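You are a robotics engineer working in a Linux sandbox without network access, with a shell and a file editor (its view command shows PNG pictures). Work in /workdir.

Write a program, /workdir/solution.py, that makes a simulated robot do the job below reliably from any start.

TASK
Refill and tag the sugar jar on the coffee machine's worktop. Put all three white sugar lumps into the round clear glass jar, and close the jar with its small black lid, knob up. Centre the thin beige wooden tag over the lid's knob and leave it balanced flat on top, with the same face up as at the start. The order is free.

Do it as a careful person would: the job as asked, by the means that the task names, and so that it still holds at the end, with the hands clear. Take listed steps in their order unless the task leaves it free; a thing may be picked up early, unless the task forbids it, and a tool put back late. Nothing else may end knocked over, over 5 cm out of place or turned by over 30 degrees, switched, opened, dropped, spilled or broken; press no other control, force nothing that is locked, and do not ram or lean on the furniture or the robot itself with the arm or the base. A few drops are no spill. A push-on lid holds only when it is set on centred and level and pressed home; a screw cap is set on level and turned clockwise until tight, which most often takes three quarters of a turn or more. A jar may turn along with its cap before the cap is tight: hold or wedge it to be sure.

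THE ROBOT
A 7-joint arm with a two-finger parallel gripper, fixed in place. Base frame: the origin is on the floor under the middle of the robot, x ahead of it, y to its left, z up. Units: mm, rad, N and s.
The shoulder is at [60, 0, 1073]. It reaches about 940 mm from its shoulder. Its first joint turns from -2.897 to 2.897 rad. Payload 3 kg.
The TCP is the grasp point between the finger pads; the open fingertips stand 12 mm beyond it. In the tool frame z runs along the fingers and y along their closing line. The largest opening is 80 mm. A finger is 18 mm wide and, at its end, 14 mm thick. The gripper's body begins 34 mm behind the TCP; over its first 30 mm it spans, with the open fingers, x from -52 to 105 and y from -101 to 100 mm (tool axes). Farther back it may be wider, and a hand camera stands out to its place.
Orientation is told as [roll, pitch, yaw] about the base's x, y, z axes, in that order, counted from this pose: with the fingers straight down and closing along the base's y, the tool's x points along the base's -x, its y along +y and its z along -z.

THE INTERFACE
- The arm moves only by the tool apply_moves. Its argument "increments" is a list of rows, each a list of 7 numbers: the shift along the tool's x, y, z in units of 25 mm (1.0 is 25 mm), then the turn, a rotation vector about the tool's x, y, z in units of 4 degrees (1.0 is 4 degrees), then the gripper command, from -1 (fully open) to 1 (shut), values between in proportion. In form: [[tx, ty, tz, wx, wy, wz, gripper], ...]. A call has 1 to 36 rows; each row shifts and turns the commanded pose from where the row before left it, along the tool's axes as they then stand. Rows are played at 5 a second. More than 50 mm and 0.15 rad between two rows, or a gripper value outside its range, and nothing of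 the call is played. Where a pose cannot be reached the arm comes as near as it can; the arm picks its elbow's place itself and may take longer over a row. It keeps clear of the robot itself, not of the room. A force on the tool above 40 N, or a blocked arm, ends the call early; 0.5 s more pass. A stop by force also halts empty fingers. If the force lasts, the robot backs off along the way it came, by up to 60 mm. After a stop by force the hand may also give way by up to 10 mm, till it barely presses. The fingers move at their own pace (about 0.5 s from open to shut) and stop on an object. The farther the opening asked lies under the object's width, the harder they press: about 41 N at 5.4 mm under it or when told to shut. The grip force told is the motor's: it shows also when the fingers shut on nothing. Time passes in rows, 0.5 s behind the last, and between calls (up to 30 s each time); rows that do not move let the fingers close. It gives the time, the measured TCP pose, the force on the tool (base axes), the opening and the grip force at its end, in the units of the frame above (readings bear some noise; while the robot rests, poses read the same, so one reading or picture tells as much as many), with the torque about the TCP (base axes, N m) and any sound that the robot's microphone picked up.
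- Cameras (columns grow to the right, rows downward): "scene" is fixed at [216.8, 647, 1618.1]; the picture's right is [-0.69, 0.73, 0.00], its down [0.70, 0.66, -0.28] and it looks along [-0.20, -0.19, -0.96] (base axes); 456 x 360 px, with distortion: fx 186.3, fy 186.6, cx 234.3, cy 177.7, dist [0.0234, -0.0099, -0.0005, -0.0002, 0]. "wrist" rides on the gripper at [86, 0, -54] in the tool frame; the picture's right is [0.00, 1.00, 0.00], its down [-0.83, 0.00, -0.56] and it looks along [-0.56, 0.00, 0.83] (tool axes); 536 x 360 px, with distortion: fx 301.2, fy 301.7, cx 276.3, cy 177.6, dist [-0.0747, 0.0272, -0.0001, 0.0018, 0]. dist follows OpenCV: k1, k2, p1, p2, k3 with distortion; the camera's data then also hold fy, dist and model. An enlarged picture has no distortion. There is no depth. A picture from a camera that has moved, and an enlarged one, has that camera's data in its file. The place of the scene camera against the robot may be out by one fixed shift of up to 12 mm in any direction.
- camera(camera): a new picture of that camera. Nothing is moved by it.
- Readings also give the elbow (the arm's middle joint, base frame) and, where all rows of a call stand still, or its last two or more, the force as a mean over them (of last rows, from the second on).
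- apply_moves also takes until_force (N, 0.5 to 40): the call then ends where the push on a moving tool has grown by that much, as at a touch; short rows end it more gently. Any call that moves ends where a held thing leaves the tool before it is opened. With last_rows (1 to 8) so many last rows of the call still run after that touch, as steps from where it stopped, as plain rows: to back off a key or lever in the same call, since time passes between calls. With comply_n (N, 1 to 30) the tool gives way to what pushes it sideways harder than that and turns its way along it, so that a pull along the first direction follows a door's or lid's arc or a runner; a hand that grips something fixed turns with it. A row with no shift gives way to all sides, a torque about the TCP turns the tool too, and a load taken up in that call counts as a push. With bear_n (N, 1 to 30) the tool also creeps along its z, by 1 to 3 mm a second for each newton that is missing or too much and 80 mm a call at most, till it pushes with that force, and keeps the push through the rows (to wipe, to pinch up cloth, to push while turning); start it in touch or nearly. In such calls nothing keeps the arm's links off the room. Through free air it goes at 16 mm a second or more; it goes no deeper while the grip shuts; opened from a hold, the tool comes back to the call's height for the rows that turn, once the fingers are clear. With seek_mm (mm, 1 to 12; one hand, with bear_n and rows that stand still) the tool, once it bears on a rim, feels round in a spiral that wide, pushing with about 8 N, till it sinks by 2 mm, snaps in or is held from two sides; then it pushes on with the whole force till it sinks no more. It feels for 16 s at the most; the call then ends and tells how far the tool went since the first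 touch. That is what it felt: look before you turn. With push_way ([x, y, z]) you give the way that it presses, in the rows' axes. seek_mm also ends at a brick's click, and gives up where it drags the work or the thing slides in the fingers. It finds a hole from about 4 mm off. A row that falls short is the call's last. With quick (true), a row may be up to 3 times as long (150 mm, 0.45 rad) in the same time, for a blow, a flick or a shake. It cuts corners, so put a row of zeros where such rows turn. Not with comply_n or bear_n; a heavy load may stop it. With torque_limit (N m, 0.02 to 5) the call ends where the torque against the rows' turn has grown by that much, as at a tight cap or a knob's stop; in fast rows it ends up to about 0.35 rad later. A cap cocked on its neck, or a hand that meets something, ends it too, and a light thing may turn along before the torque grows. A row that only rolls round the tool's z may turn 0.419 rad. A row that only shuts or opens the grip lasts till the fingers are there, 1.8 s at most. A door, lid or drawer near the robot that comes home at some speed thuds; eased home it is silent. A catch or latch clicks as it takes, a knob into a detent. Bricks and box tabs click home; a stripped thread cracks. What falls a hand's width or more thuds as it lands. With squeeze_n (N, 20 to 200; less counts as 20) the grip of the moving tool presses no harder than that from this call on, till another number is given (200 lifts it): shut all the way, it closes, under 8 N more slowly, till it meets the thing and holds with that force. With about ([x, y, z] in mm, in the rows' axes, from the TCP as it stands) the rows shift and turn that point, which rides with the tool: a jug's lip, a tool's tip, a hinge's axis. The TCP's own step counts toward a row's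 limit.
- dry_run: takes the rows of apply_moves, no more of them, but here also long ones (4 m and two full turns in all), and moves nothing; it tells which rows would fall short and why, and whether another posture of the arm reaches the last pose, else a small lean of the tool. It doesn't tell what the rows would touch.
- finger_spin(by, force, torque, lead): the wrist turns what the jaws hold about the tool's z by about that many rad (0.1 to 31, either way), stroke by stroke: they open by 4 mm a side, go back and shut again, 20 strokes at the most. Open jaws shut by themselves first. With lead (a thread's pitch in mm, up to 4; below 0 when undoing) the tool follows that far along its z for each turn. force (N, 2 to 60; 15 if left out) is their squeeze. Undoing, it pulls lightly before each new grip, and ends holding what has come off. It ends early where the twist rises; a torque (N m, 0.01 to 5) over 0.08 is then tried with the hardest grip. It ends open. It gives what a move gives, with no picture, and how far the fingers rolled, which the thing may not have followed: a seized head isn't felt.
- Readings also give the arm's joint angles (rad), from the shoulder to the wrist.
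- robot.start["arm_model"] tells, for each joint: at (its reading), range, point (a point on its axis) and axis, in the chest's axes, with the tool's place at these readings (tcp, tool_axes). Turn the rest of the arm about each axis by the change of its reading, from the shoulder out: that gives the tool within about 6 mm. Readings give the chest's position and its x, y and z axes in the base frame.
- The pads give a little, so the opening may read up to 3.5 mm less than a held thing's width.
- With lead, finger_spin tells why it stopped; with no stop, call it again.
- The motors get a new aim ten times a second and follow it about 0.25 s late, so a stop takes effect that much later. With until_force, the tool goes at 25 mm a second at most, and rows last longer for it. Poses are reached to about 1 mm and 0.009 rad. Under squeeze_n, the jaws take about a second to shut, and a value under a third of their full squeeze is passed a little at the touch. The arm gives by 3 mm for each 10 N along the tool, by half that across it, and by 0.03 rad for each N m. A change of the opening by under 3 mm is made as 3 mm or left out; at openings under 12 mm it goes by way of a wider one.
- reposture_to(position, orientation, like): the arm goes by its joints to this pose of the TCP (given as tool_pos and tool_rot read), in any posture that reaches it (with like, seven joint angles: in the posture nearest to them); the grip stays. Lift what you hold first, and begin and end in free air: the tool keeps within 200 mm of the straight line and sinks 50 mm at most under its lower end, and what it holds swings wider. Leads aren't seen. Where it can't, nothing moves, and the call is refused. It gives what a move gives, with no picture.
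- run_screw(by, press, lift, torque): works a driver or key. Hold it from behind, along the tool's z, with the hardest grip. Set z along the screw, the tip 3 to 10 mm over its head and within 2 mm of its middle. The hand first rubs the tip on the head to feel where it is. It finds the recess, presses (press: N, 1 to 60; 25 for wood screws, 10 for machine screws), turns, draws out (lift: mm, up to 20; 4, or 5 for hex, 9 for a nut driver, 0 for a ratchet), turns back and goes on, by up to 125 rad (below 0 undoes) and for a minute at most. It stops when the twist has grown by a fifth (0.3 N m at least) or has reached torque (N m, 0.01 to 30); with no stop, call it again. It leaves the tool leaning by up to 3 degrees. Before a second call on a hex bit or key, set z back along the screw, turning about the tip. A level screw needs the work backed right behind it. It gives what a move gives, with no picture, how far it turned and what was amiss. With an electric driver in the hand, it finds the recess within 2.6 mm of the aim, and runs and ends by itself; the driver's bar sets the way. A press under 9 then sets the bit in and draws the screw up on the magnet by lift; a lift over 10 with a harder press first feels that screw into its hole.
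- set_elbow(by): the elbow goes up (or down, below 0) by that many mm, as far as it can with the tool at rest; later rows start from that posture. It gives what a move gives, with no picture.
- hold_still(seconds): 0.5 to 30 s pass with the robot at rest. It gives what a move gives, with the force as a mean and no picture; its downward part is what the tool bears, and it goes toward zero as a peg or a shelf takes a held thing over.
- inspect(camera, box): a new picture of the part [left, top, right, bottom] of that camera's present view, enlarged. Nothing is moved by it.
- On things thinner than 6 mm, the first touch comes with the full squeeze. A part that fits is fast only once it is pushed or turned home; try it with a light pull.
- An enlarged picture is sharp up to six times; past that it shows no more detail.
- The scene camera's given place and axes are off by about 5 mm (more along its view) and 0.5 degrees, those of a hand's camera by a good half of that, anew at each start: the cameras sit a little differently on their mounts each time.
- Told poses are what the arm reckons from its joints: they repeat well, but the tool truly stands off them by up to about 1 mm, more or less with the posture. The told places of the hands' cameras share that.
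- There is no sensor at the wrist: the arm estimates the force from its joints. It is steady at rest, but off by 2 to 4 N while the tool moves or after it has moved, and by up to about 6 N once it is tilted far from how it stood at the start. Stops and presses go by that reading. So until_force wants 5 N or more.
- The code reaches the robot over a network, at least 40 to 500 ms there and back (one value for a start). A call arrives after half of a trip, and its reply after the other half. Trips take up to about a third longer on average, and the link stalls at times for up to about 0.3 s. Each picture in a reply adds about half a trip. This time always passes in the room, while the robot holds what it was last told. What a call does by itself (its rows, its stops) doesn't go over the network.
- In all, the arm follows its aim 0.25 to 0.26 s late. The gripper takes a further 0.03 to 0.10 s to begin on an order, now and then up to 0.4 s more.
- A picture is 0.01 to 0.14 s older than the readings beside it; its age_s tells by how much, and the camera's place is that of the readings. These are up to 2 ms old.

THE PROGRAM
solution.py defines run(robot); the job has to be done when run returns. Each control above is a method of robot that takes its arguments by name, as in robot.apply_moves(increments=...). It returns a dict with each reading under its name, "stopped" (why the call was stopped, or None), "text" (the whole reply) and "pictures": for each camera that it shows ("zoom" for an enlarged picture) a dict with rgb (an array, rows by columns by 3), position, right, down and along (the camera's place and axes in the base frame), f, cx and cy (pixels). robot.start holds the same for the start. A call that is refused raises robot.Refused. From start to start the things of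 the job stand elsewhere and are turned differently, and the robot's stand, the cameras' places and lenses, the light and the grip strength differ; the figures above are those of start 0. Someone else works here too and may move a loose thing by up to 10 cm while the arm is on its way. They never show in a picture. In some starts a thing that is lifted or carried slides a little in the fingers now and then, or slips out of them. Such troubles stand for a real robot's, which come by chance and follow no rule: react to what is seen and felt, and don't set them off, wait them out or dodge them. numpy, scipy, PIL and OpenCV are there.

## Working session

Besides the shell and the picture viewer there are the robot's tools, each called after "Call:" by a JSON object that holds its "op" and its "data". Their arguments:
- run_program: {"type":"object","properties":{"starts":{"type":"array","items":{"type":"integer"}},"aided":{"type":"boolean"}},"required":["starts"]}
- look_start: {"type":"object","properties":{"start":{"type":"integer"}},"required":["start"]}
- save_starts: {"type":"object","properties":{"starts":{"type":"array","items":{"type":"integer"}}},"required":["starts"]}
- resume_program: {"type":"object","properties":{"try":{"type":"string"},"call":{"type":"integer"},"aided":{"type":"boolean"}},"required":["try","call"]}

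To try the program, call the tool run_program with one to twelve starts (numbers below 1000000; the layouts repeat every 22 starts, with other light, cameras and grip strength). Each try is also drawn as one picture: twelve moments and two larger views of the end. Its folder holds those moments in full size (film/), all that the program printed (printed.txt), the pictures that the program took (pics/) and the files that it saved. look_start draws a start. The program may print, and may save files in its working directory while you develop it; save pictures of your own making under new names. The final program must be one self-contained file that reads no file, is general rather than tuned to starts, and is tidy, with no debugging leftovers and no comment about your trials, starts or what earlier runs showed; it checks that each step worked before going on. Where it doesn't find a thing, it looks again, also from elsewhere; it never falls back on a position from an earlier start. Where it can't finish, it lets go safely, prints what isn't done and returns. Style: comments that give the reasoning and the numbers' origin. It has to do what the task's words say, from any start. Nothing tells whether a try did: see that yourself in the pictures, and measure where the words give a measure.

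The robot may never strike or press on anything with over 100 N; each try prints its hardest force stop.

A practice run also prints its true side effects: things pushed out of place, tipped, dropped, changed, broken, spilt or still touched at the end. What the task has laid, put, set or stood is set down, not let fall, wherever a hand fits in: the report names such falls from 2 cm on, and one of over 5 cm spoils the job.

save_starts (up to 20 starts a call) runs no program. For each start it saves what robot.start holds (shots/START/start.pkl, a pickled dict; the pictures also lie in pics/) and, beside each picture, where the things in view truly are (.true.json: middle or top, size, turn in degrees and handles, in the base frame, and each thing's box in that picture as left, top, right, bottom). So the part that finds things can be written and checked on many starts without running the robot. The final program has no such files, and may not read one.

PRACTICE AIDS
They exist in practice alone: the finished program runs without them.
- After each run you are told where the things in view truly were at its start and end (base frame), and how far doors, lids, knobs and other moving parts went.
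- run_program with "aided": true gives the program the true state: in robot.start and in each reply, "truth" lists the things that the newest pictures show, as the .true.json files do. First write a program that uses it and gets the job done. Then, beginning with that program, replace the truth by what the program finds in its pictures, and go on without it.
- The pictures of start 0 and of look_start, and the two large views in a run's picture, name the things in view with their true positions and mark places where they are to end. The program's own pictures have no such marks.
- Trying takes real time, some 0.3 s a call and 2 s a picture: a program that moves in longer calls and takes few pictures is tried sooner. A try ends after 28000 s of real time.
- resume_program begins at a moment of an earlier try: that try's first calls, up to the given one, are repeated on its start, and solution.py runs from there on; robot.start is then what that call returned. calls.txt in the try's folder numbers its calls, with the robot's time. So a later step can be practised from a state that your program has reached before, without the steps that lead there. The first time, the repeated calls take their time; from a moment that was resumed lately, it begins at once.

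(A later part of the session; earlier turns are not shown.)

View /workdir/pics/sheet_scene0.png

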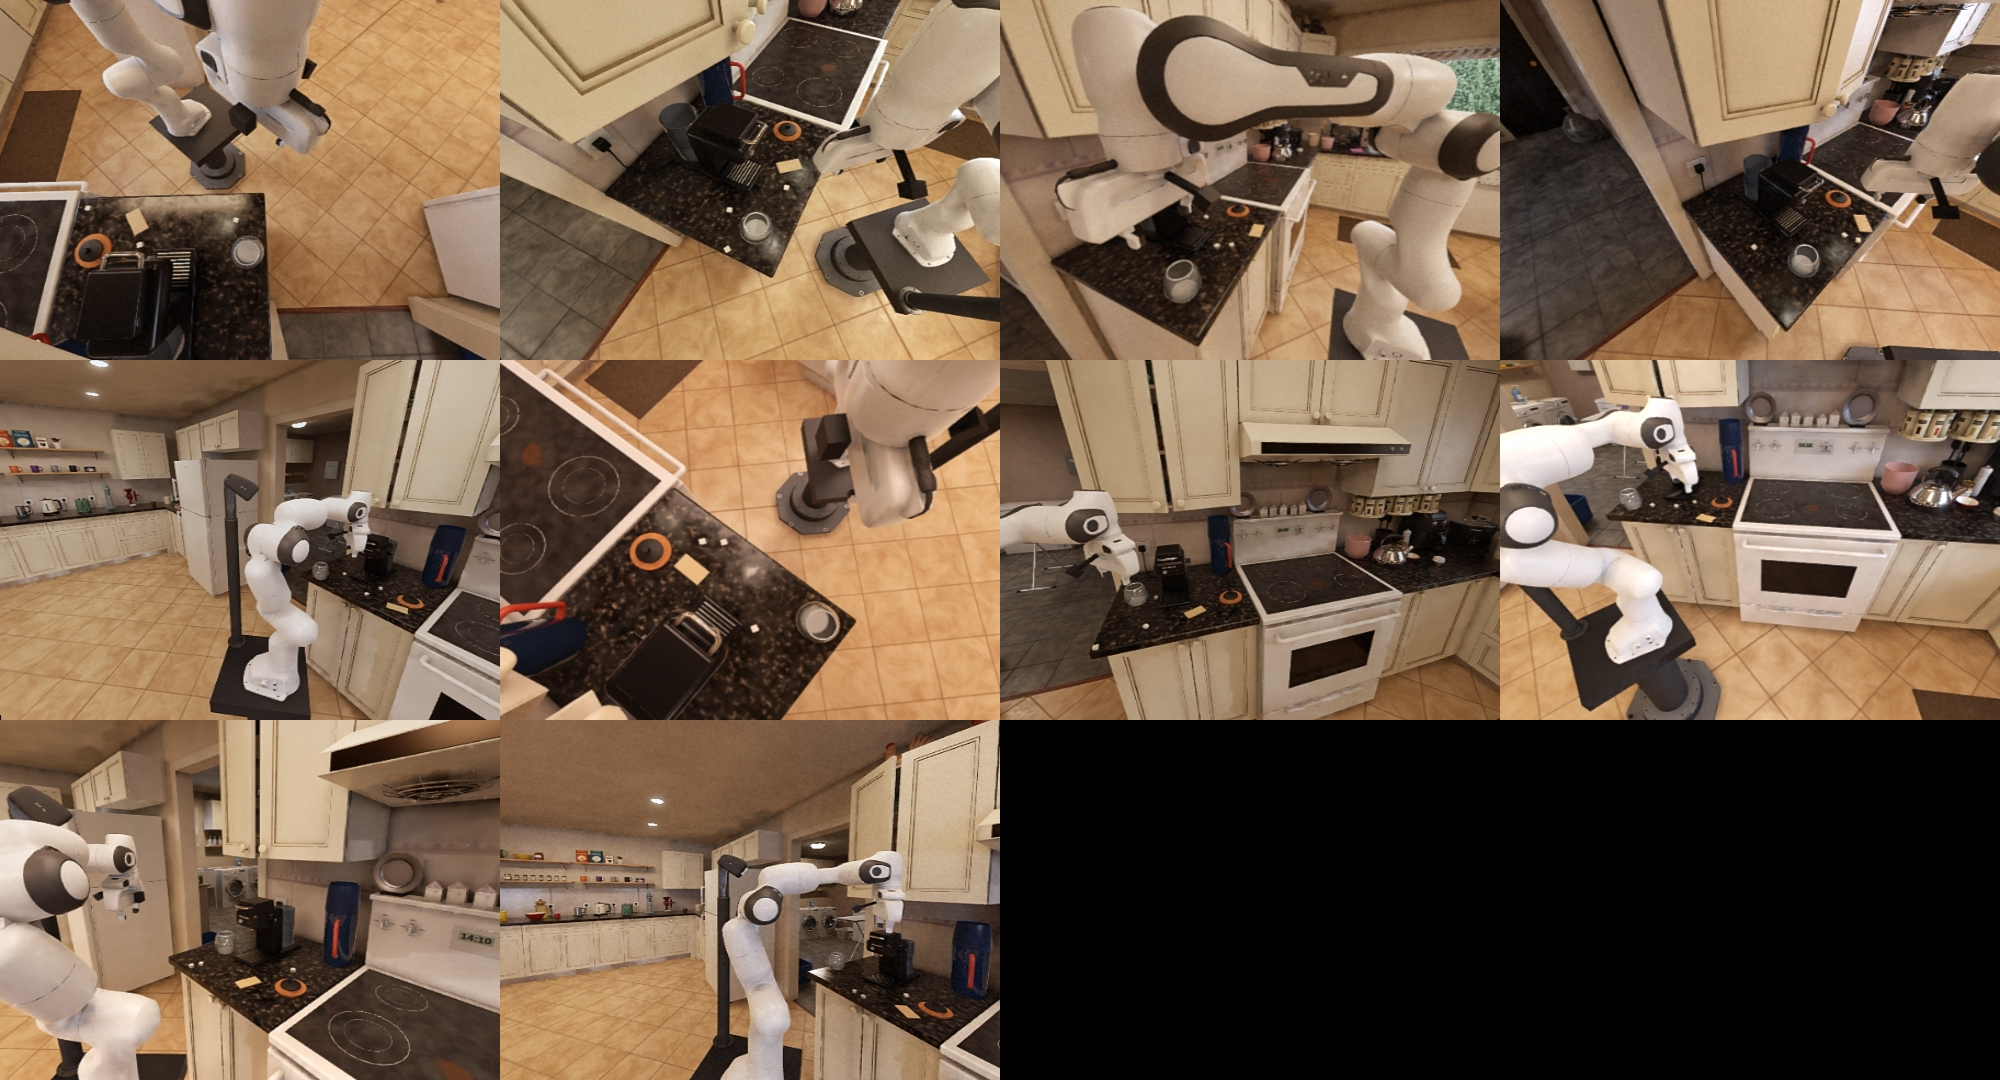

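View /workdir/pics/sheet_wrist0.png

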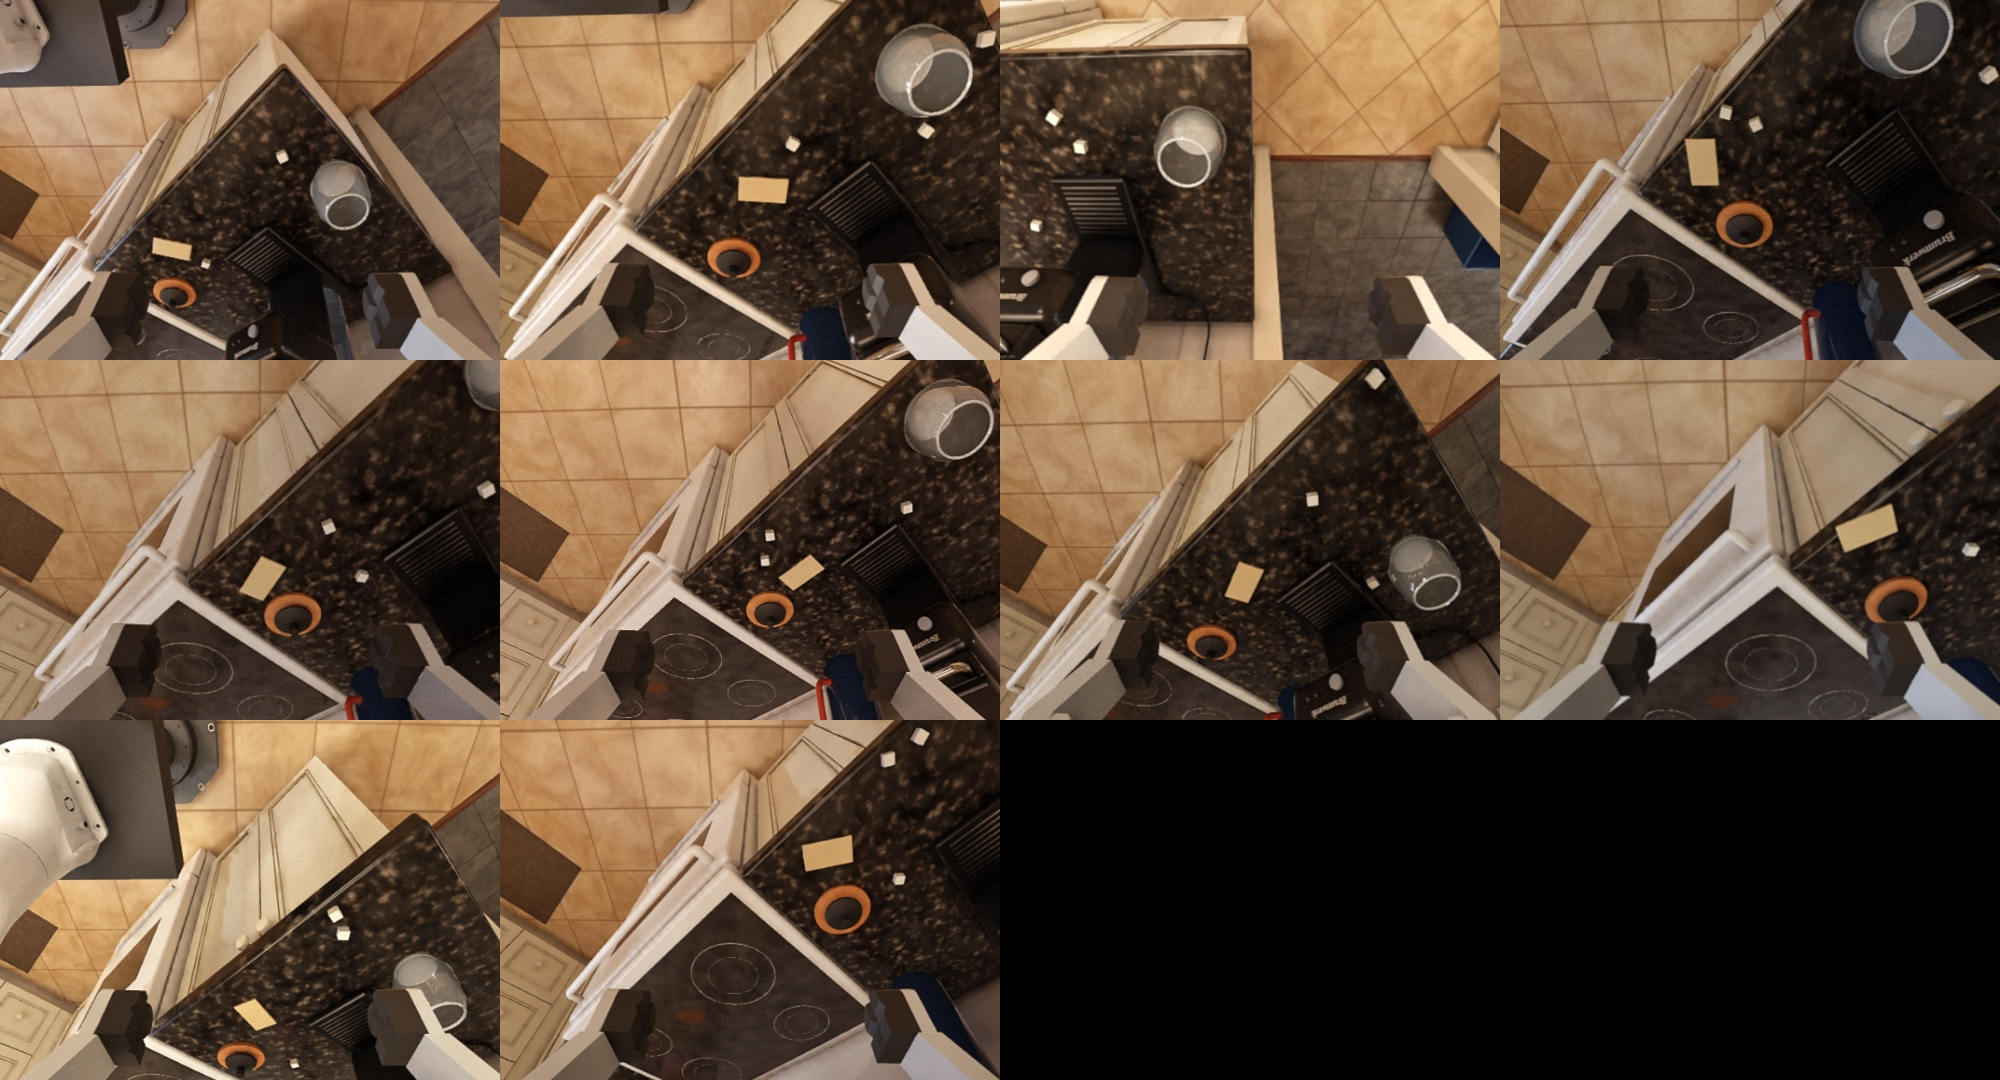

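Call:
{"op": "save_starts", "data": {"starts": [20,21,22,23,24,25,26,27,28,29,30,31,32,33,34,35,36,37,38,39]}}

```text
shots/20: start.pkl, pics/000_scene.true.json, pics/000_wrist.true.json
shots/21: start.pkl, pics/000_scene.true.json, pics/000_wrist.true.json
shots/22: start.pkl, pics/000_scene.true.json, pics/000_wrist.true.json
shots/23: start.pkl, pics/000_scene.true.json, pics/000_wrist.true.json
shots/24: start.pkl, pics/000_scene.true.json, pics/000_wrist.true.json
shots/25: start.pkl, pics/000_scene.true.json, pics/000_wrist.true.json
shots/26: start.pkl, pics/000_scene.true.json, pics/000_wrist.true.json
shots/27: start.pkl, pics/000_scene.true.json, pics/000_wrist.true.json
shots/28: start.pkl, pics/000_scene.true.json, pics/000_wrist.true.json
shots/29: start.pkl, pics/000_scene.true.json, pics/000_wrist.true.json
shots/30: start.pkl, pics/000_scene.true.json, pics/000_wrist.true.json
shots/31: start.pkl, pics/000_scene.true.json, pics/000_wrist.true.json
shots/32: start.pkl, pics/000_scene.true.json, pics/000_wrist.true.json
shots/33: start.pkl, pics/000_scene.true.json, pics/000_wrist.true.json
shots/34: start.pkl, pics/000_scene.true.json, pics/000_wrist.true.json
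shots/35: start.pkl, pics/000_scene.true.json, pics/000_wrist.true.json
shots/36: start.pkl, pics/000_scene.true.json, pics/000_wrist.true.json
shots/37: start.pkl, pics/000_scene.true.json, pics/000_wrist.true.json
shots/38: start.pkl, pics/000_scene.true.json, pics/000_wrist.true.json
shots/39: start.pkl, pics/000_scene.true.json, pics/000_wrist.true.json
```

View /workdir/pics/sheet_scene1.png

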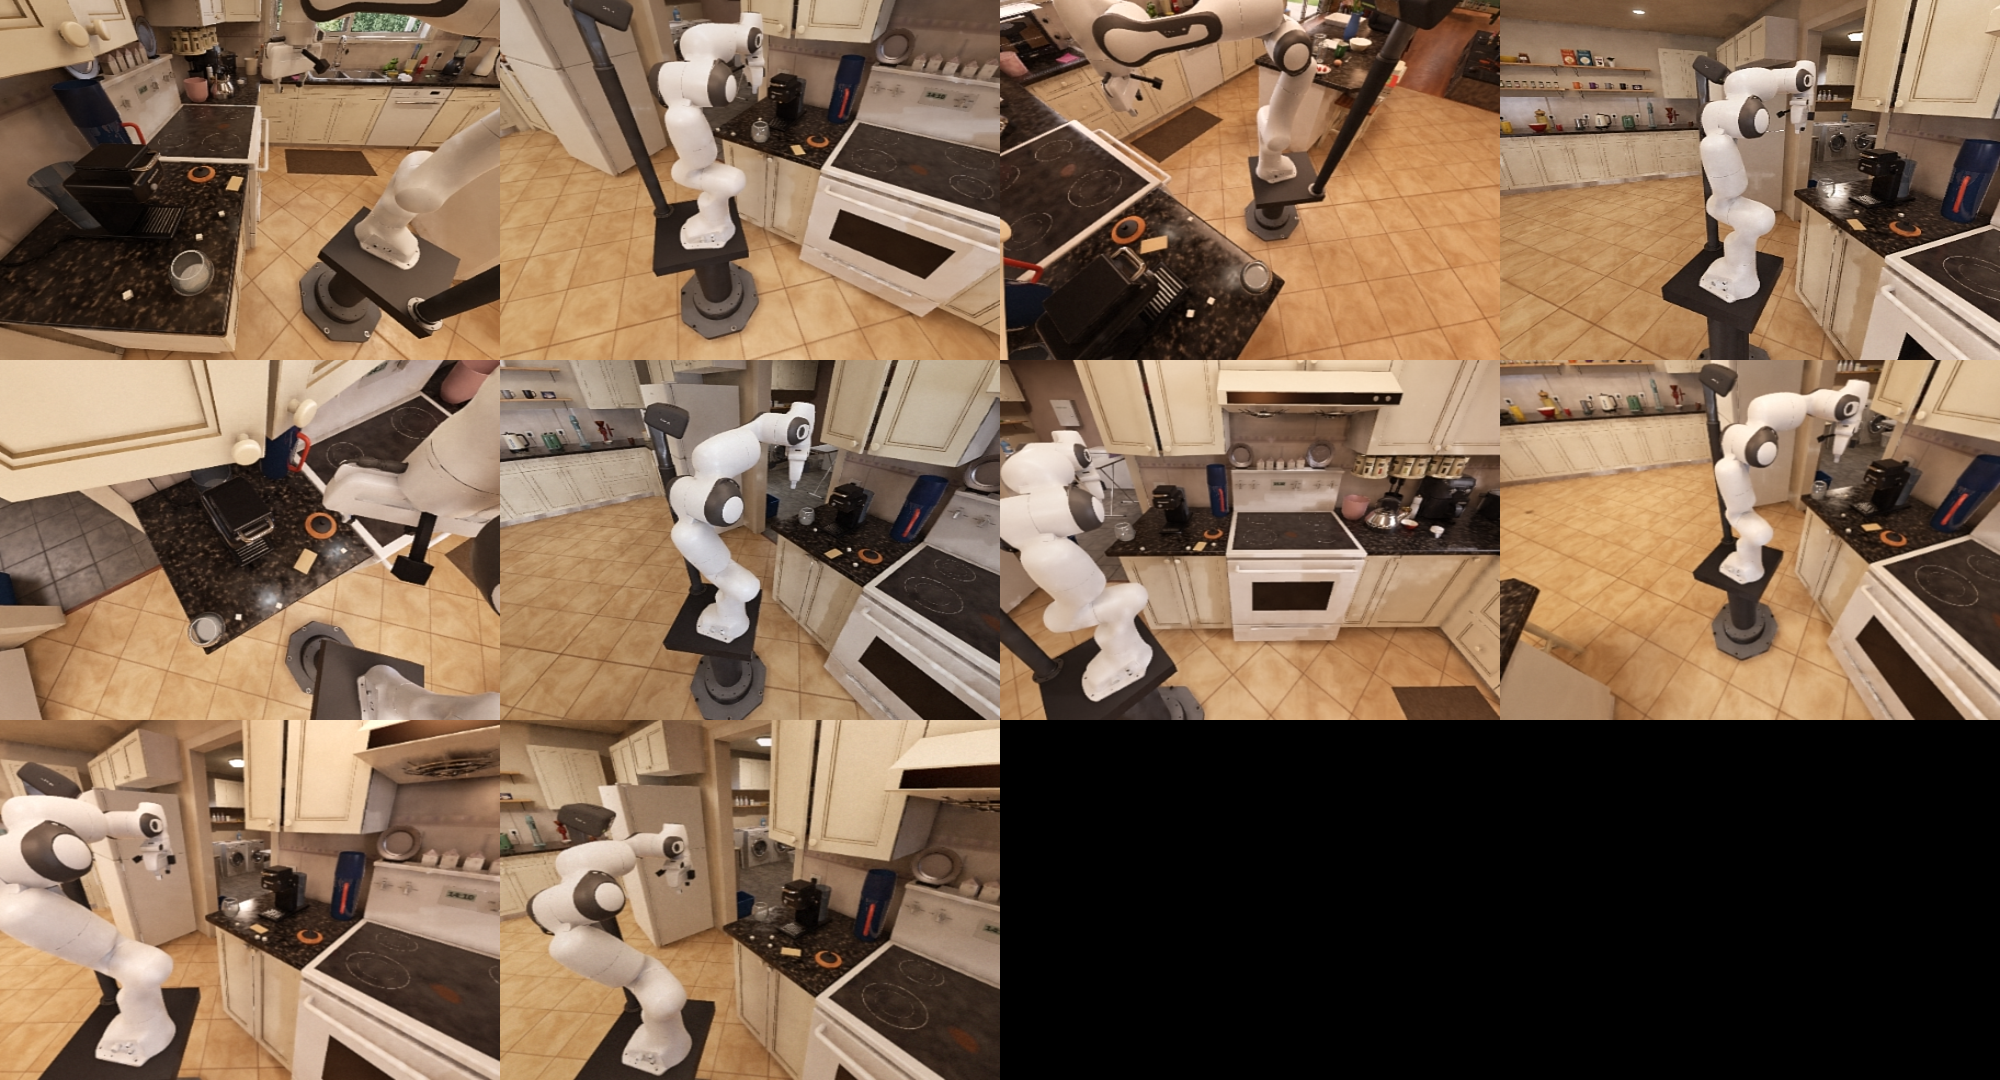

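View /workdir/pics/sheet_wrist1.png

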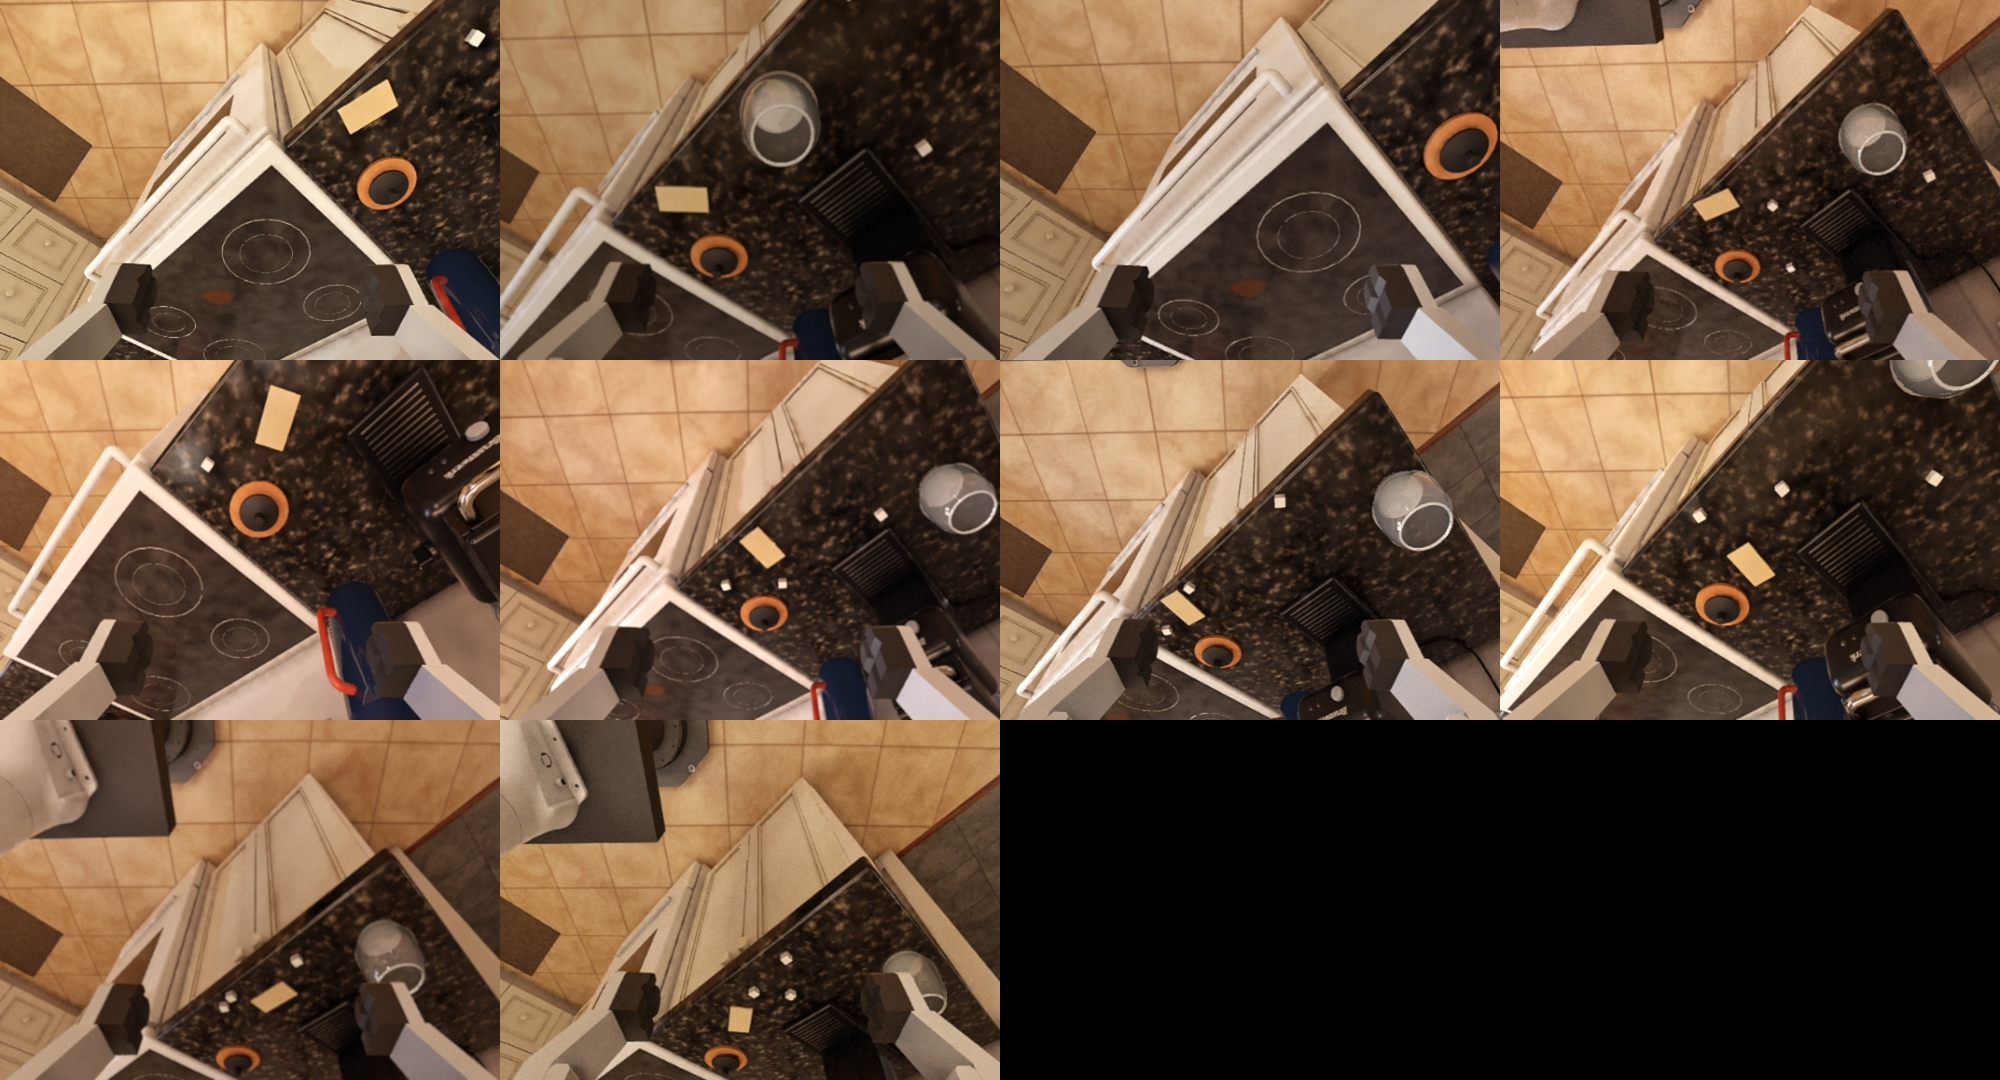

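```bash
cd /workdir; cat > truth.py <<'E'
import json,pickle,sys,numpy as np
def truth(s):
    T={}
    for c in('scene','wrist'):
        for t in json.load(open(f'shots/{s}/pics/000_{c}.true.json'))['things']:
            T[(t['name'],tuple(t['centre']))]=t
    return list(T.values())
def start(s): return pickle.load(open(f'shots/{s}/start.pkl','rb'))
E
python3 - <<'E'
from truth import *
for s in range(40):
    T=truth(s); d=start(s)
    lid=[t for t in T if t['name']=='sugar jar lid']
    if not lid: print(s,'nolid');continue
    lid=lid[0]; a=np.radians(lid['yaw']); R=np.array([[np.cos(a),-np.sin(a)],[np.sin(a),np.cos(a)]])
    f=lambda p:np.round(R.T@(np.array(p[:2])-lid['centre'][:2])).astype(int).tolist()
    out=f"{s} yaw{lid['yaw']} lid{lid['centre'][:2]} sh{f([60,0])} tcp{f(d['tool_pos'])} "
    for t in sorted(T,key=lambda t:t['name']):
        n={'sugar lump':'L','sugar lump jar':'J','wooden jar tag':'T'}.get(t['name'])
        if n: out+=f" {n}{f(t['centre'])}"
        if n=='T': out+=f"@{(t['yaw']-lid['yaw'])%180:.0f}"
    print(out)
    if s in(1,14):
        for t in T: print('     ',t['name'],f(t['centre']),t['centre'][2],t.get('size'))
names={}
for s in range(40):
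    for t in truth(s): names.setdefault(t['name'],set()).add(str(t.get('size')))
print(names)
E
```

```text
0 yaw-45.0 lid[608.0, 311.0] sh[-168, -607] tcp[-535, -235]  L[-450, -87] L[-146, -13] L[44, -146] J[-489, 17] T[-121, -94]@120
1 yaw-45.0 lid[573.0, 346.0] sh[-118, -607] tcp[-299, -229]  L[-533, -33] L[-416, 27] L[-252, -104] J[-440, -82] T[-158, -75]@131
      sugar lump [-533, -33] 921.0 [16.0, 16.0, 12.0]
      sugar lump jar [-440, -82] 962.0 [100.0, 100.0, 95.0]
      sugar lump [-416, 27] 921.0 [16.0, 16.0, 12.0]
      sugar lump [-252, -104] 921.0 [16.0, 16.0, 12.0]
      sugar jar lid [0, 0] 941.0 [74.0, 74.0, 36.0]
      wooden jar tag [-158, -75] 917.0 [85.0, 48.0, 4.0]
      brew button [-280, 11] 1114.0 None
      brewer pod lid [-260, 72] 1190.0 None
      brewer cup size dial [-182, 100] 1119.0 None
      pod coffee brewer [-260, 160] 1043.0 [136.0, 320.0, 257.0]
2 yaw-90.0 lid[650.0, -260.0] sh[-260, -590] tcp[-557, -182]  L[-265, -53] L[-239, -102] L[-110, 113] J[-461, -75] T[-111, -150]@8
3 yaw-45.0 lid[679.0, 311.0] sh[-218, -658] tcp[-226, -190]  L[-450, 61] L[-158, -125] L[-139, -170] J[-373, -96] T[-46, -141]@45
4 yaw-45.0 lid[679.0, 382.0] sh[-168, -708] tcp[-191, -285]  L[-148, 13] L[-369, 11] L[-165, -106] J[-441, -139] T[-18, -103]@17
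5 yaw-45.0 lid[679.0, 382.0] sh[-168, -708] tcp[-269, -313]  L[-137, -144] L[-90, -110] L[-354, -8] J[-456, -122] T[-120, -30]@179
6 yaw-45.0 lid[856.0, 64.0] sh[-518, -608] tcp[-388, -241]  L[-528, -173] L[-351, 103] L[-371, -105] J[-433, 100] T[-174, -65]@24
7 yaw-45.0 lid[643.0, 417.0] sh[-117, -707] tcp[-27, -382]  L[-145, -13] L[-229, -66] J[-451, -86] T[-43, -163]@161
8 yaw-45.0 lid[502.0, 347.0] sh[-67, -558] tcp[-422, -365]  L[-372, -129] L[-384, -166] L[-72, 103] J[-415, 32] T[-131, -83]@75
9 yaw-45.0 lid[679.0, 382.0] sh[-168, -708] tcp[-52, -290]  L[-202, -167] L[-251, -161] L[-116, 18] J[-506, 15] T[-49, -112]@148
10 yaw-45.0 lid[679.0, 382.0] sh[-168, -708] tcp[20, -323]  L[-482, 49] L[-314, -74] L[-219, -123] J[-436, -96] T[-52, -145]@170
11 yaw-45.0 lid[643.0, 346.0] sh[-168, -657] tcp[-287, -183]  L[-387, 71] L[-419, -164] J[-272, -128] T[-56, -128]@133
12 yaw-45.0 lid[643.0, 346.0] sh[-168, -657] tcp[141, -312]  L[-402, -11] L[-146, -161] L[-378, 47] J[-469, -141] T[-119, -18]@51
13 yaw-45.0 lid[608.0, 382.0] sh[-117, -658] tcp[-365, -293]  L[-452, 95] L[-187, -74] L[-92, 92] J[-413, -79] T[-102, -154]@162
14 yaw-45.0 lid[573.0, 346.0] sh[-118, -607] tcp[-122, -123]  L[-414, -138] L[-290, -171] L[3, -122] J[-503, -122] T[-127, -88]@29
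      sugar lump [-414, -138] 921.0 [16.0, 16.0, 12.0]
      sugar lump jar [-503, -122] 962.0 [100.0, 100.0, 95.0]
      sugar lump [-290, -171] 921.0 [16.0, 16.0, 12.0]
      sugar lump [3, -122] 921.0 [16.0, 16.0, 12.0]
      sugar jar lid [0, 0] 941.0 [74.0, 74.0, 36.0]
      wooden jar tag [-127, -88] 917.0 [85.0, 48.0, 4.0]
      brewer pod lid [-260, 72] 1190.0 None
      brew button [-280, 11] 1114.0 None
      brewer cup size dial [-182, 100] 1119.0 None
      pod coffee brewer [-260, 160] 1043.0 [136.0, 320.0, 257.0]
      cork coaster [0, 0] 919.0 [110.0, 110.0, 8.0]
15 yaw-45.0 lid[679.0, 382.0] sh[-168, -708] tcp[-289, -309]  L[-330, -26] L[-93, -38] L[-3, -122] J[-437, 6] T[-122, -128]@86
16 yaw-45.0 lid[714.0, 346.0] sh[-218, -707] tcp[-411, -277]  L[-353, -170] L[-110, -165] L[22, -128] J[-494, -44] T[-53, -139]@80
17 yaw-45.0 lid[643.0, 346.0] sh[-168, -657] tcp[-294, -191]  L[-249, -95] L[-429, 57] L[-124, -156] J[-493, -107] T[-112, -25]@81
18 yaw-45.0 lid[643.0, 347.0] sh[-167, -658] tcp[-471, -401]  L[-130, -157] L[-320, -147] L[-163, -168] J[-453, -79] T[-218, -101]@177
19 yaw-45.0 lid[643.0, 347.0] sh[-167, -658] tcp[-508, -389]  L[-233, -127] L[-281, -69] L[-339, -148] J[-483, 28] T[-141, -82]@38
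20 yaw-45.0 lid[608.0, 382.0] sh[-117, -658] tcp[-599, -353]  L[-349, -57] L[-259, -72] L[-288, -167] J[-438, -147] T[-66, -158]@28
21 yaw-45.0 lid[608.0, 311.0] sh[-168, -607] tcp[80, -284]  L[-121, -156] L[-506, -165] L[-147, 83] J[-441, 7] T[-115, -19]@71
22 yaw-45.0 lid[608.0, 311.0] sh[-168, -607] tcp[-315, -219]  L[-450, -87] L[-145, -13] L[44, -146] J[-489, 17] T[-121, -94]@120
23 yaw-45.0 lid[573.0, 346.0] sh[-118, -607] tcp[-126, -227]  L[-533, -33] L[-416, 27] L[-252, -104] J[-440, -82] T[-158, -75]@131
24 yaw-90.0 lid[650.0, -260.0] sh[-260, -590] tcp[-417, -276]  L[-265, -53] L[-239, -102] L[-110, 113] J[-461, -75] T[-111, -150]@8
25 yaw-45.0 lid[679.0, 311.0] sh[-218, -658] tcp[50, -414]  L[-450, 61] L[-158, -124] L[-139, -170] J[-373, -96] T[-47, -141]@45
26 yaw-45.0 lid[679.0, 382.0] sh[-168, -708] tcp[-70, -265]  L[-148, 13] L[-369, 11] L[-165, -106] J[-441, -139] T[-18, -103]@17
27 yaw-45.0 lid[679.0, 382.0] sh[-168, -708] tcp[-314, -337]  L[-137, -144] L[-90, -110] L[-354, -8] J[-456, -122] T[-120, -30]@179
28 yaw-45.0 lid[856.0, 64.0] sh[-518, -608] tcp[-717, -158]  L[-528, -173] L[-350, 104] L[-371, -105] J[-433, 100] T[-174, -65]@24
29 yaw-45.0 lid[643.0, 417.0] sh[-117, -707] tcp[-276, -210]  L[-354, -71] L[-145, -13] L[-229, -66] J[-451, -86] T[-43, -163]@161
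30 yaw-45.0 lid[502.0, 347.0] sh[-67, -558] tcp[-342, -229]  L[-372, -129] L[-384, -166] L[-72, 103] J[-415, 32] T[-131, -83]@75
31 yaw-45.0 lid[679.0, 382.0] sh[-168, -708] tcp[-81, -283]  L[-202, -167] L[-251, -161] L[-116, 18] J[-506, 15] T[-49, -112]@148
32 yaw-45.0 lid[679.0, 382.0] sh[-168, -708] tcp[76, -355]  L[-219, -123] J[-436, -96] T[-52, -145]@170
33 yaw-45.0 lid[643.0, 346.0] sh[-168, -657] tcp[-7, -295]  L[-520, -168] L[-387, 71] L[-419, -164] J[-272, -128] T[-56, -128]@133
34 yaw-45.0 lid[643.0, 346.0] sh[-168, -657] tcp[-431, -185]  L[-402, -11] L[-146, -161] L[-378, 47] J[-469, -141] T[-119, -18]@51
35 yaw-45.0 lid[608.0, 382.0] sh[-117, -658] tcp[68, -362]  L[-187, -74] L[-92, 92] J[-413, -79] T[-102, -154]@162
36 yaw-45.0 lid[573.0, 346.0] sh[-118, -607] tcp[-358, -129]  L[-414, -138] L[-290, -171] L[3, -122] J[-503, -122] T[-127, -88]@29
37 yaw-45.0 lid[679.0, 382.0] sh[-168, -708] tcp[82, -389]  L[-93, -38] L[-3, -122] J[-437, 6] T[-122, -128]@86
38 yaw-45.0 lid[714.0, 346.0] sh[-218, -707] tcp[-463, -361]  L[-353, -170] L[-110, -165] L[22, -128] J[-494, -44] T[-53, -139]@80
39 yaw-45.0 lid[643.0, 346.0] sh[-168, -657] tcp[-575, -281]  L[-249, -95] L[-429, 57] L[-124, -156] J[-493, -107] T[-112, -25]@81
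{'sugar lump': {'[16.0, 16.0, 12.0]'}, 'sugar lump jar': {'[100.0, 100.0, 95.0]'}, 'sugar jar lid': {'[74.0, 74.0, 36.0]'}, 'wooden jar tag': {'[85.0, 48.0, 4.0]'}, 'brew button': {'None'}, 'brewer pod lid': {'None'}, 'brewer cup size dial': {'None'}, 'pod coffee brewer': {'[136.0, 320.0, 257.0]'}, 'cork coaster': {'[110.0, 110.0, 8.0]'}}
```

```bash
cd /workdir; mkdir -p dev; cat > dev/base.py <<'E'
import numpy as np, cv2, pickle
from scipy.spatial.transform import Rotation as Rot
R0=np.diag([-1.,1.,-1.])
def rotof(rpy): return Rot.from_euler('xyz',rpy).as_matrix()@R0
def pose(r): return np.array(r['tool_pos'],float),rotof(r['tool_rot'])
def gcmd(w): return float(np.clip(1-w/40.,-1,1))
class Arm:
    def __init__(s,robot):
        s.r=robot; s.last=robot.start; s.g=-1.; s.log=[]
    def rows(s,p0,Ra,p1,Rb,step=40,rot=.13):
        w=Rot.from_matrix(Ra.T@Rb).as_rotvec()
        n=int(max(1,np.ceil(np.linalg.norm(p1-p0)/step),np.ceil(np.linalg.norm(w)/rot)))
        out=[];R=Ra;dR=Rot.from_rotvec(w/n).as_matrix()
        for i in range(n):
            out.append(list(R.T@(p1-p0)/n/25)+list(np.degrees(w/n)/4)+[s.g]); R=R@dR
        return [[float(x) for x in r] for r in out]
    def go(s,p,R,step=40,rot=.13,**kw):
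        p0,Ra=pose(s.last)
        rows=s.rows(p0,Ra,np.array(p,float),R,step,rot)
        while rows:
            s.last=s.r.apply_moves(increments=rows[:36],**kw); rows=rows[36:]
            if s.last['stopped']: print('STOP',s.last['text']); break
        p1,R1=pose(s.last)
        print('go',np.round(p,1),'err',np.round(p1-p,1),np.round(Rot.from_matrix(R1@R.T).as_rotvec(),4),'F',s.last['ft_force'],'q',s.last['joint angles'],list(s.last['pictures']))
        return s.last
    def grip(s,w,n=3,**kw):
        s.g=gcmd(w); s.last=s.r.apply_moves(increments=[[0,0,0,0,0,0,s.g]]*n,**kw)
        print('grip',w,s.last['gripper_width'],s.last['gripper_force'],s.last['stopped'])
        return s.last
    def shot(s,tag,cam='wrist',box=None):
        r=s.r.camera(camera=cam) if box is None else s.r.inspect(camera=cam,box=[int(b) for b in box])
        pic=list(r['pictures'].values())[0]
        s.log.append(dict(tag=tag,pic=pic,rd={k:v for k,v in s.last.items() if k!='pictures'},truth=r.get('truth')))
        return pic
    def save(s): pickle.dump(s.log,open('log.pkl','wb'))
def down(yaw,pitch=0,roll=0):
    return Rot.from_euler('z',yaw).as_matrix()@R0@Rot.from_euler('yx',[pitch,roll]).as_matrix()
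E
cat > dev/ex1.py <<'E'
def run(robot):
    a=Arm(robot)
    T=robot.start['truth']; T=T['things'] if isinstance(T,dict) else T
    lid=[t for t in T if t['name']=='sugar jar lid'][0]; jar=[t for t in T if t['name']=='sugar lump jar'][0]
    th=np.radians(lid['yaw']); U=np.array([np.cos(th),np.sin(th),0]);V=np.array([-np.sin(th),np.cos(th),0]);O=np.array(lid['centre'][:2]+[0.])
    P=lambda u,v,z:O+u*U+v*V+[0,0,z]
    Y=th+np.pi/2
    r=a.go(P(-250,-230,1280),down(Y)); print(r['text']); print(r.keys())
    p=a.shot('survey'); print({k:v for k,v in p.items() if k!='rgb'})
    p=a.shot('survey_zoom',box=[134,60,402,240]); print({k:(v if k!='rgb' else v.shape) for k,v in p.items()})
    p=a.shot('survey_zoom_sq',box=[200,100,300,200]); print({k:(v if k!='rgb' else v.shape) for k,v in p.items()})
    a.go(P(-250,-230,1280),down(Y,-0.7)); a.shot('up')
    a.go(P(-50,-230,1250),down(Y+.5,-0.5)); a.shot('right')
    a.go(P(0,-130,1150),down(Y+.6)); a.shot('right2')
    a.go(P(0,-60,1050),down(Y)); a.shot('lid')
    a.go(P(0,0,1000),down(Y)); a.shot('lid2'); a.shot('lid2z',box=[134,120,402,300])
    a.go(P(0,-150,1030),down(Y,-.5)); a.shot('lid3'); a.shot('lid3z',box=[200,100,350,200])
    a.go(P(-50,-200,1150),down(Y))
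    a.go(P(-260,-200,1150),down(Y,-.4)); a.shot('front')
    a.go(P(-480,-200,1200),down(Y-.6,-.3)); a.shot('left')
    J=np.array(jar['centre'][:2]+[0.])
    a.go(J+[0,0,1120]-60*V,down(Y)); a.shot('jar')
    a.go(J+[0,0,1060],down(Y)); a.shot('jar2')
    a.grip(16); a.shot('jar3'); a.shot('sc','scene')
    a.grip(80)
    a.go(J+[0,0,1060]-150*V,down(Y,-.6)); a.shot('jar4')
    r=robot.dry_run(increments=[[0,0,-4,0,0,0,-1],[-20,0,0,0,0,0,-1]]); print(r)
    a.save()
E
cat dev/base.py dev/ex1.py > solution.py
```

```text
(no output)
```

Call:
{"op": "run_program", "data": {"starts": [0], "aided": true}}

```text
start 0: the program ran to its end; ended at 41 s after 34 calls; force stops 0; side effects: none; picture: runs/004_start0/film.png
truly, at the start (base frame, mm): sugar lump middle [228.0, 568.0, 921.0], turned 118.0 degrees; sugar lump jar middle [274.0, 669.0, 962.0], turned -162.0 degrees; sugar lump middle [496.0, 405.0, 921.0], turned -25.0 degrees; sugar lump middle [536.0, 177.0, 921.0], turned -48.0 degrees; sugar jar lid middle [608.0, 311.0, 941.0], turned -45.0 degrees; wooden jar tag middle [456.0, 330.0, 917.0], turned -105.0 degrees; brew button middle [418.0, 517.0, 1114.0], slid to -0.0 (shut 0.0, open 3.0); brewer pod lid middle [475.0, 546.0, 1190.0], turned to -0.0 degrees (shut 0.0, open 85.0)
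truly, at the end (base frame, mm): sugar lump middle [228.0, 568.0, 921.0], turned 118.0 degrees; sugar lump jar middle [274.0, 669.0, 962.0], turned -162.0 degrees; sugar lump middle [496.0, 405.0, 921.0], turned -25.0 degrees; sugar lump middle [536.0, 177.0, 921.0], turned -48.0 degrees; sugar jar lid middle [608.0, 311.0, 941.0], turned -45.0 degrees; wooden jar tag middle [456.0, 330.0, 917.0], turned -105.0 degrees; brew button middle [418.0, 517.0, 1114.0], slid to -0.0 (shut 0.0, open 3.0); brewer pod lid middle [475.0, 546.0, 1190.0], turned to -0.0 degrees (shut 0.0, open 85.0); pod coffee brewer middle [537.0, 608.0, 1043.0], turned -45.0 degrees
truly, parts that move: brew button slides from 0 (shut) to 3 (open) mm: -0 at the start, -0 to -0 on the way, -0 at the end; brewer pod lid turns from 0 (shut) to 85 (open) degrees: -0 at the start, -0 to -0 on the way, -0 at the end; brewer cup size dial turns from 0 (shut) to 90 (open) degrees: 0 at the start, 0 to 0 on the way, 0 at the end
.7  353.4 1150. ] err [ 0.2  0.6 -0.5] [-0.0014  0.0014  0.0006] F [0.6, -0.5, -1.0] q [1.381, -0.688, -0.304, 2.594, -0.415, 0.864, 0.536] []
go [ 127.2  509.  1200. ] err [-0.1 -0.1 -0.1] [0.0019 0.0004 0.0002] F [-1.5, -0.2, -0.4] q [1.4, -0.206, 0.127, 2.0, -0.278, 1.283, 1.412] []
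go [ 231.6  626.6 1120. ] err [ 0.6 -0.1 -0.5] [-0.0028  0.0028  0.0006] F [0.8, -0.1, 0.0] q [1.269, 0.293, 0.038, 1.553, -0.01, 1.299, 0.524] []
go [ 274.  669. 1060.] err [0.2 0.9 1.4] [ 0.0007 -0.0035  0.0006] F [-0.5, 0.4, 1.0] q [1.239, 0.503, 0.031, 1.388, -0.019, 1.25, 0.487] []
grip 16 15.6 0.1 None
grip 80 79.6 0.0 None
go [ 167.9  562.9 1060. ] err [1.  0.1 0.1] [-0.0021  0.0021  0.0056] F [-1.8, -2.6, 0.8] q [1.375, -0.068, 0.03, 2.327, -0.749, 0.494, 1.215] []
{'stopped': None, 'text': 'would fall short: row 2 (row 2: the arm is stretched; short by 145.0 mm and 0.0 rad; no clear posture reaches the last pose from here)', 'would fall short': 'row 2 (row 2: the arm is stretched; short by 145.0 mm and 0.0 rad; no clear posture reaches the last pose from here)', 'truth': [{'name': 'sugar lump', 'centre': [228.0, 568.0, 921.0], 'size': [16.0, 16.0, 12.0], 'yaw': 118.0, 'tilt': 0, 'foot_top_z': [915.0, 927.0]}, {'name': 'sugar lump jar', 'centre': [274.0, 669.0, 962.0], 'size': [100.0, 100.0, 95.0], 'yaw': -162.0, 'tilt': 0, 'foot_top_z': [915.0, 1010.0]}, {'name': 'sugar lump', 'centre': [496.0, 405.0, 921.0], 'size': [16.0, 16.0, 12.0], 'yaw': -25.0, 'tilt': 0, 'foot_top_z': [915.0, 927.0]}, {'name': 'sugar lump', 'centre': [536.0, 177.0, 921.0], 'size': [16.0, 16.0, 12.0], 'yaw': -48.0, 'tilt': 0, 'foot_top_z': [915.0, 927.0]}, {'name': 'sugar jar lid', 'centre': [608.0, 311.0, 941.0], 'size': [74.0, 74.0, 36.0], 'yaw': -45.0, 'tilt': 0, 'foot_top_z': [923.0, 959.0]}, {'name': 'wooden jar tag', 'centre': [456.0, 330.0, 917.0], 'size': [85.0, 48.0, 4.0], 'yaw': -105.0, 'tilt': 0, 'foot_top_z': [915.0, 919.0]}, {'name': 'brew button', 'centre': [418.0, 517.0, 1114.0], 'handles': [[416.0, 515.0, 1114.0]], 'moves': 'slides', 'axis': [0.71, 0.71, 0.0], 'now': -0.0,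 'shut_open': [0.0, 3.0]}, {'name': 'brewer pod lid', 'centre': [475.0, 546.0, 1190.0], 'handles': [[422.0, 493.0, 1186.0]], 'moves': 'turns', 'axis': [-0.71, 0.71, 0.0], 'pivot': [522.0, 593.0, 1194.0], 'now': -0.0, 'shut_open': [0.0, 85.0]}, {'name': 'pod coffee brewer', 'centre': [537.0, 608.0, 1043.0], 'size': [136.0, 320.0, 257.0], 'yaw': -45.0, 'tilt': 0, 'foot_top_z': [915.0, 1172.0]}], 'pictures': {}}
```

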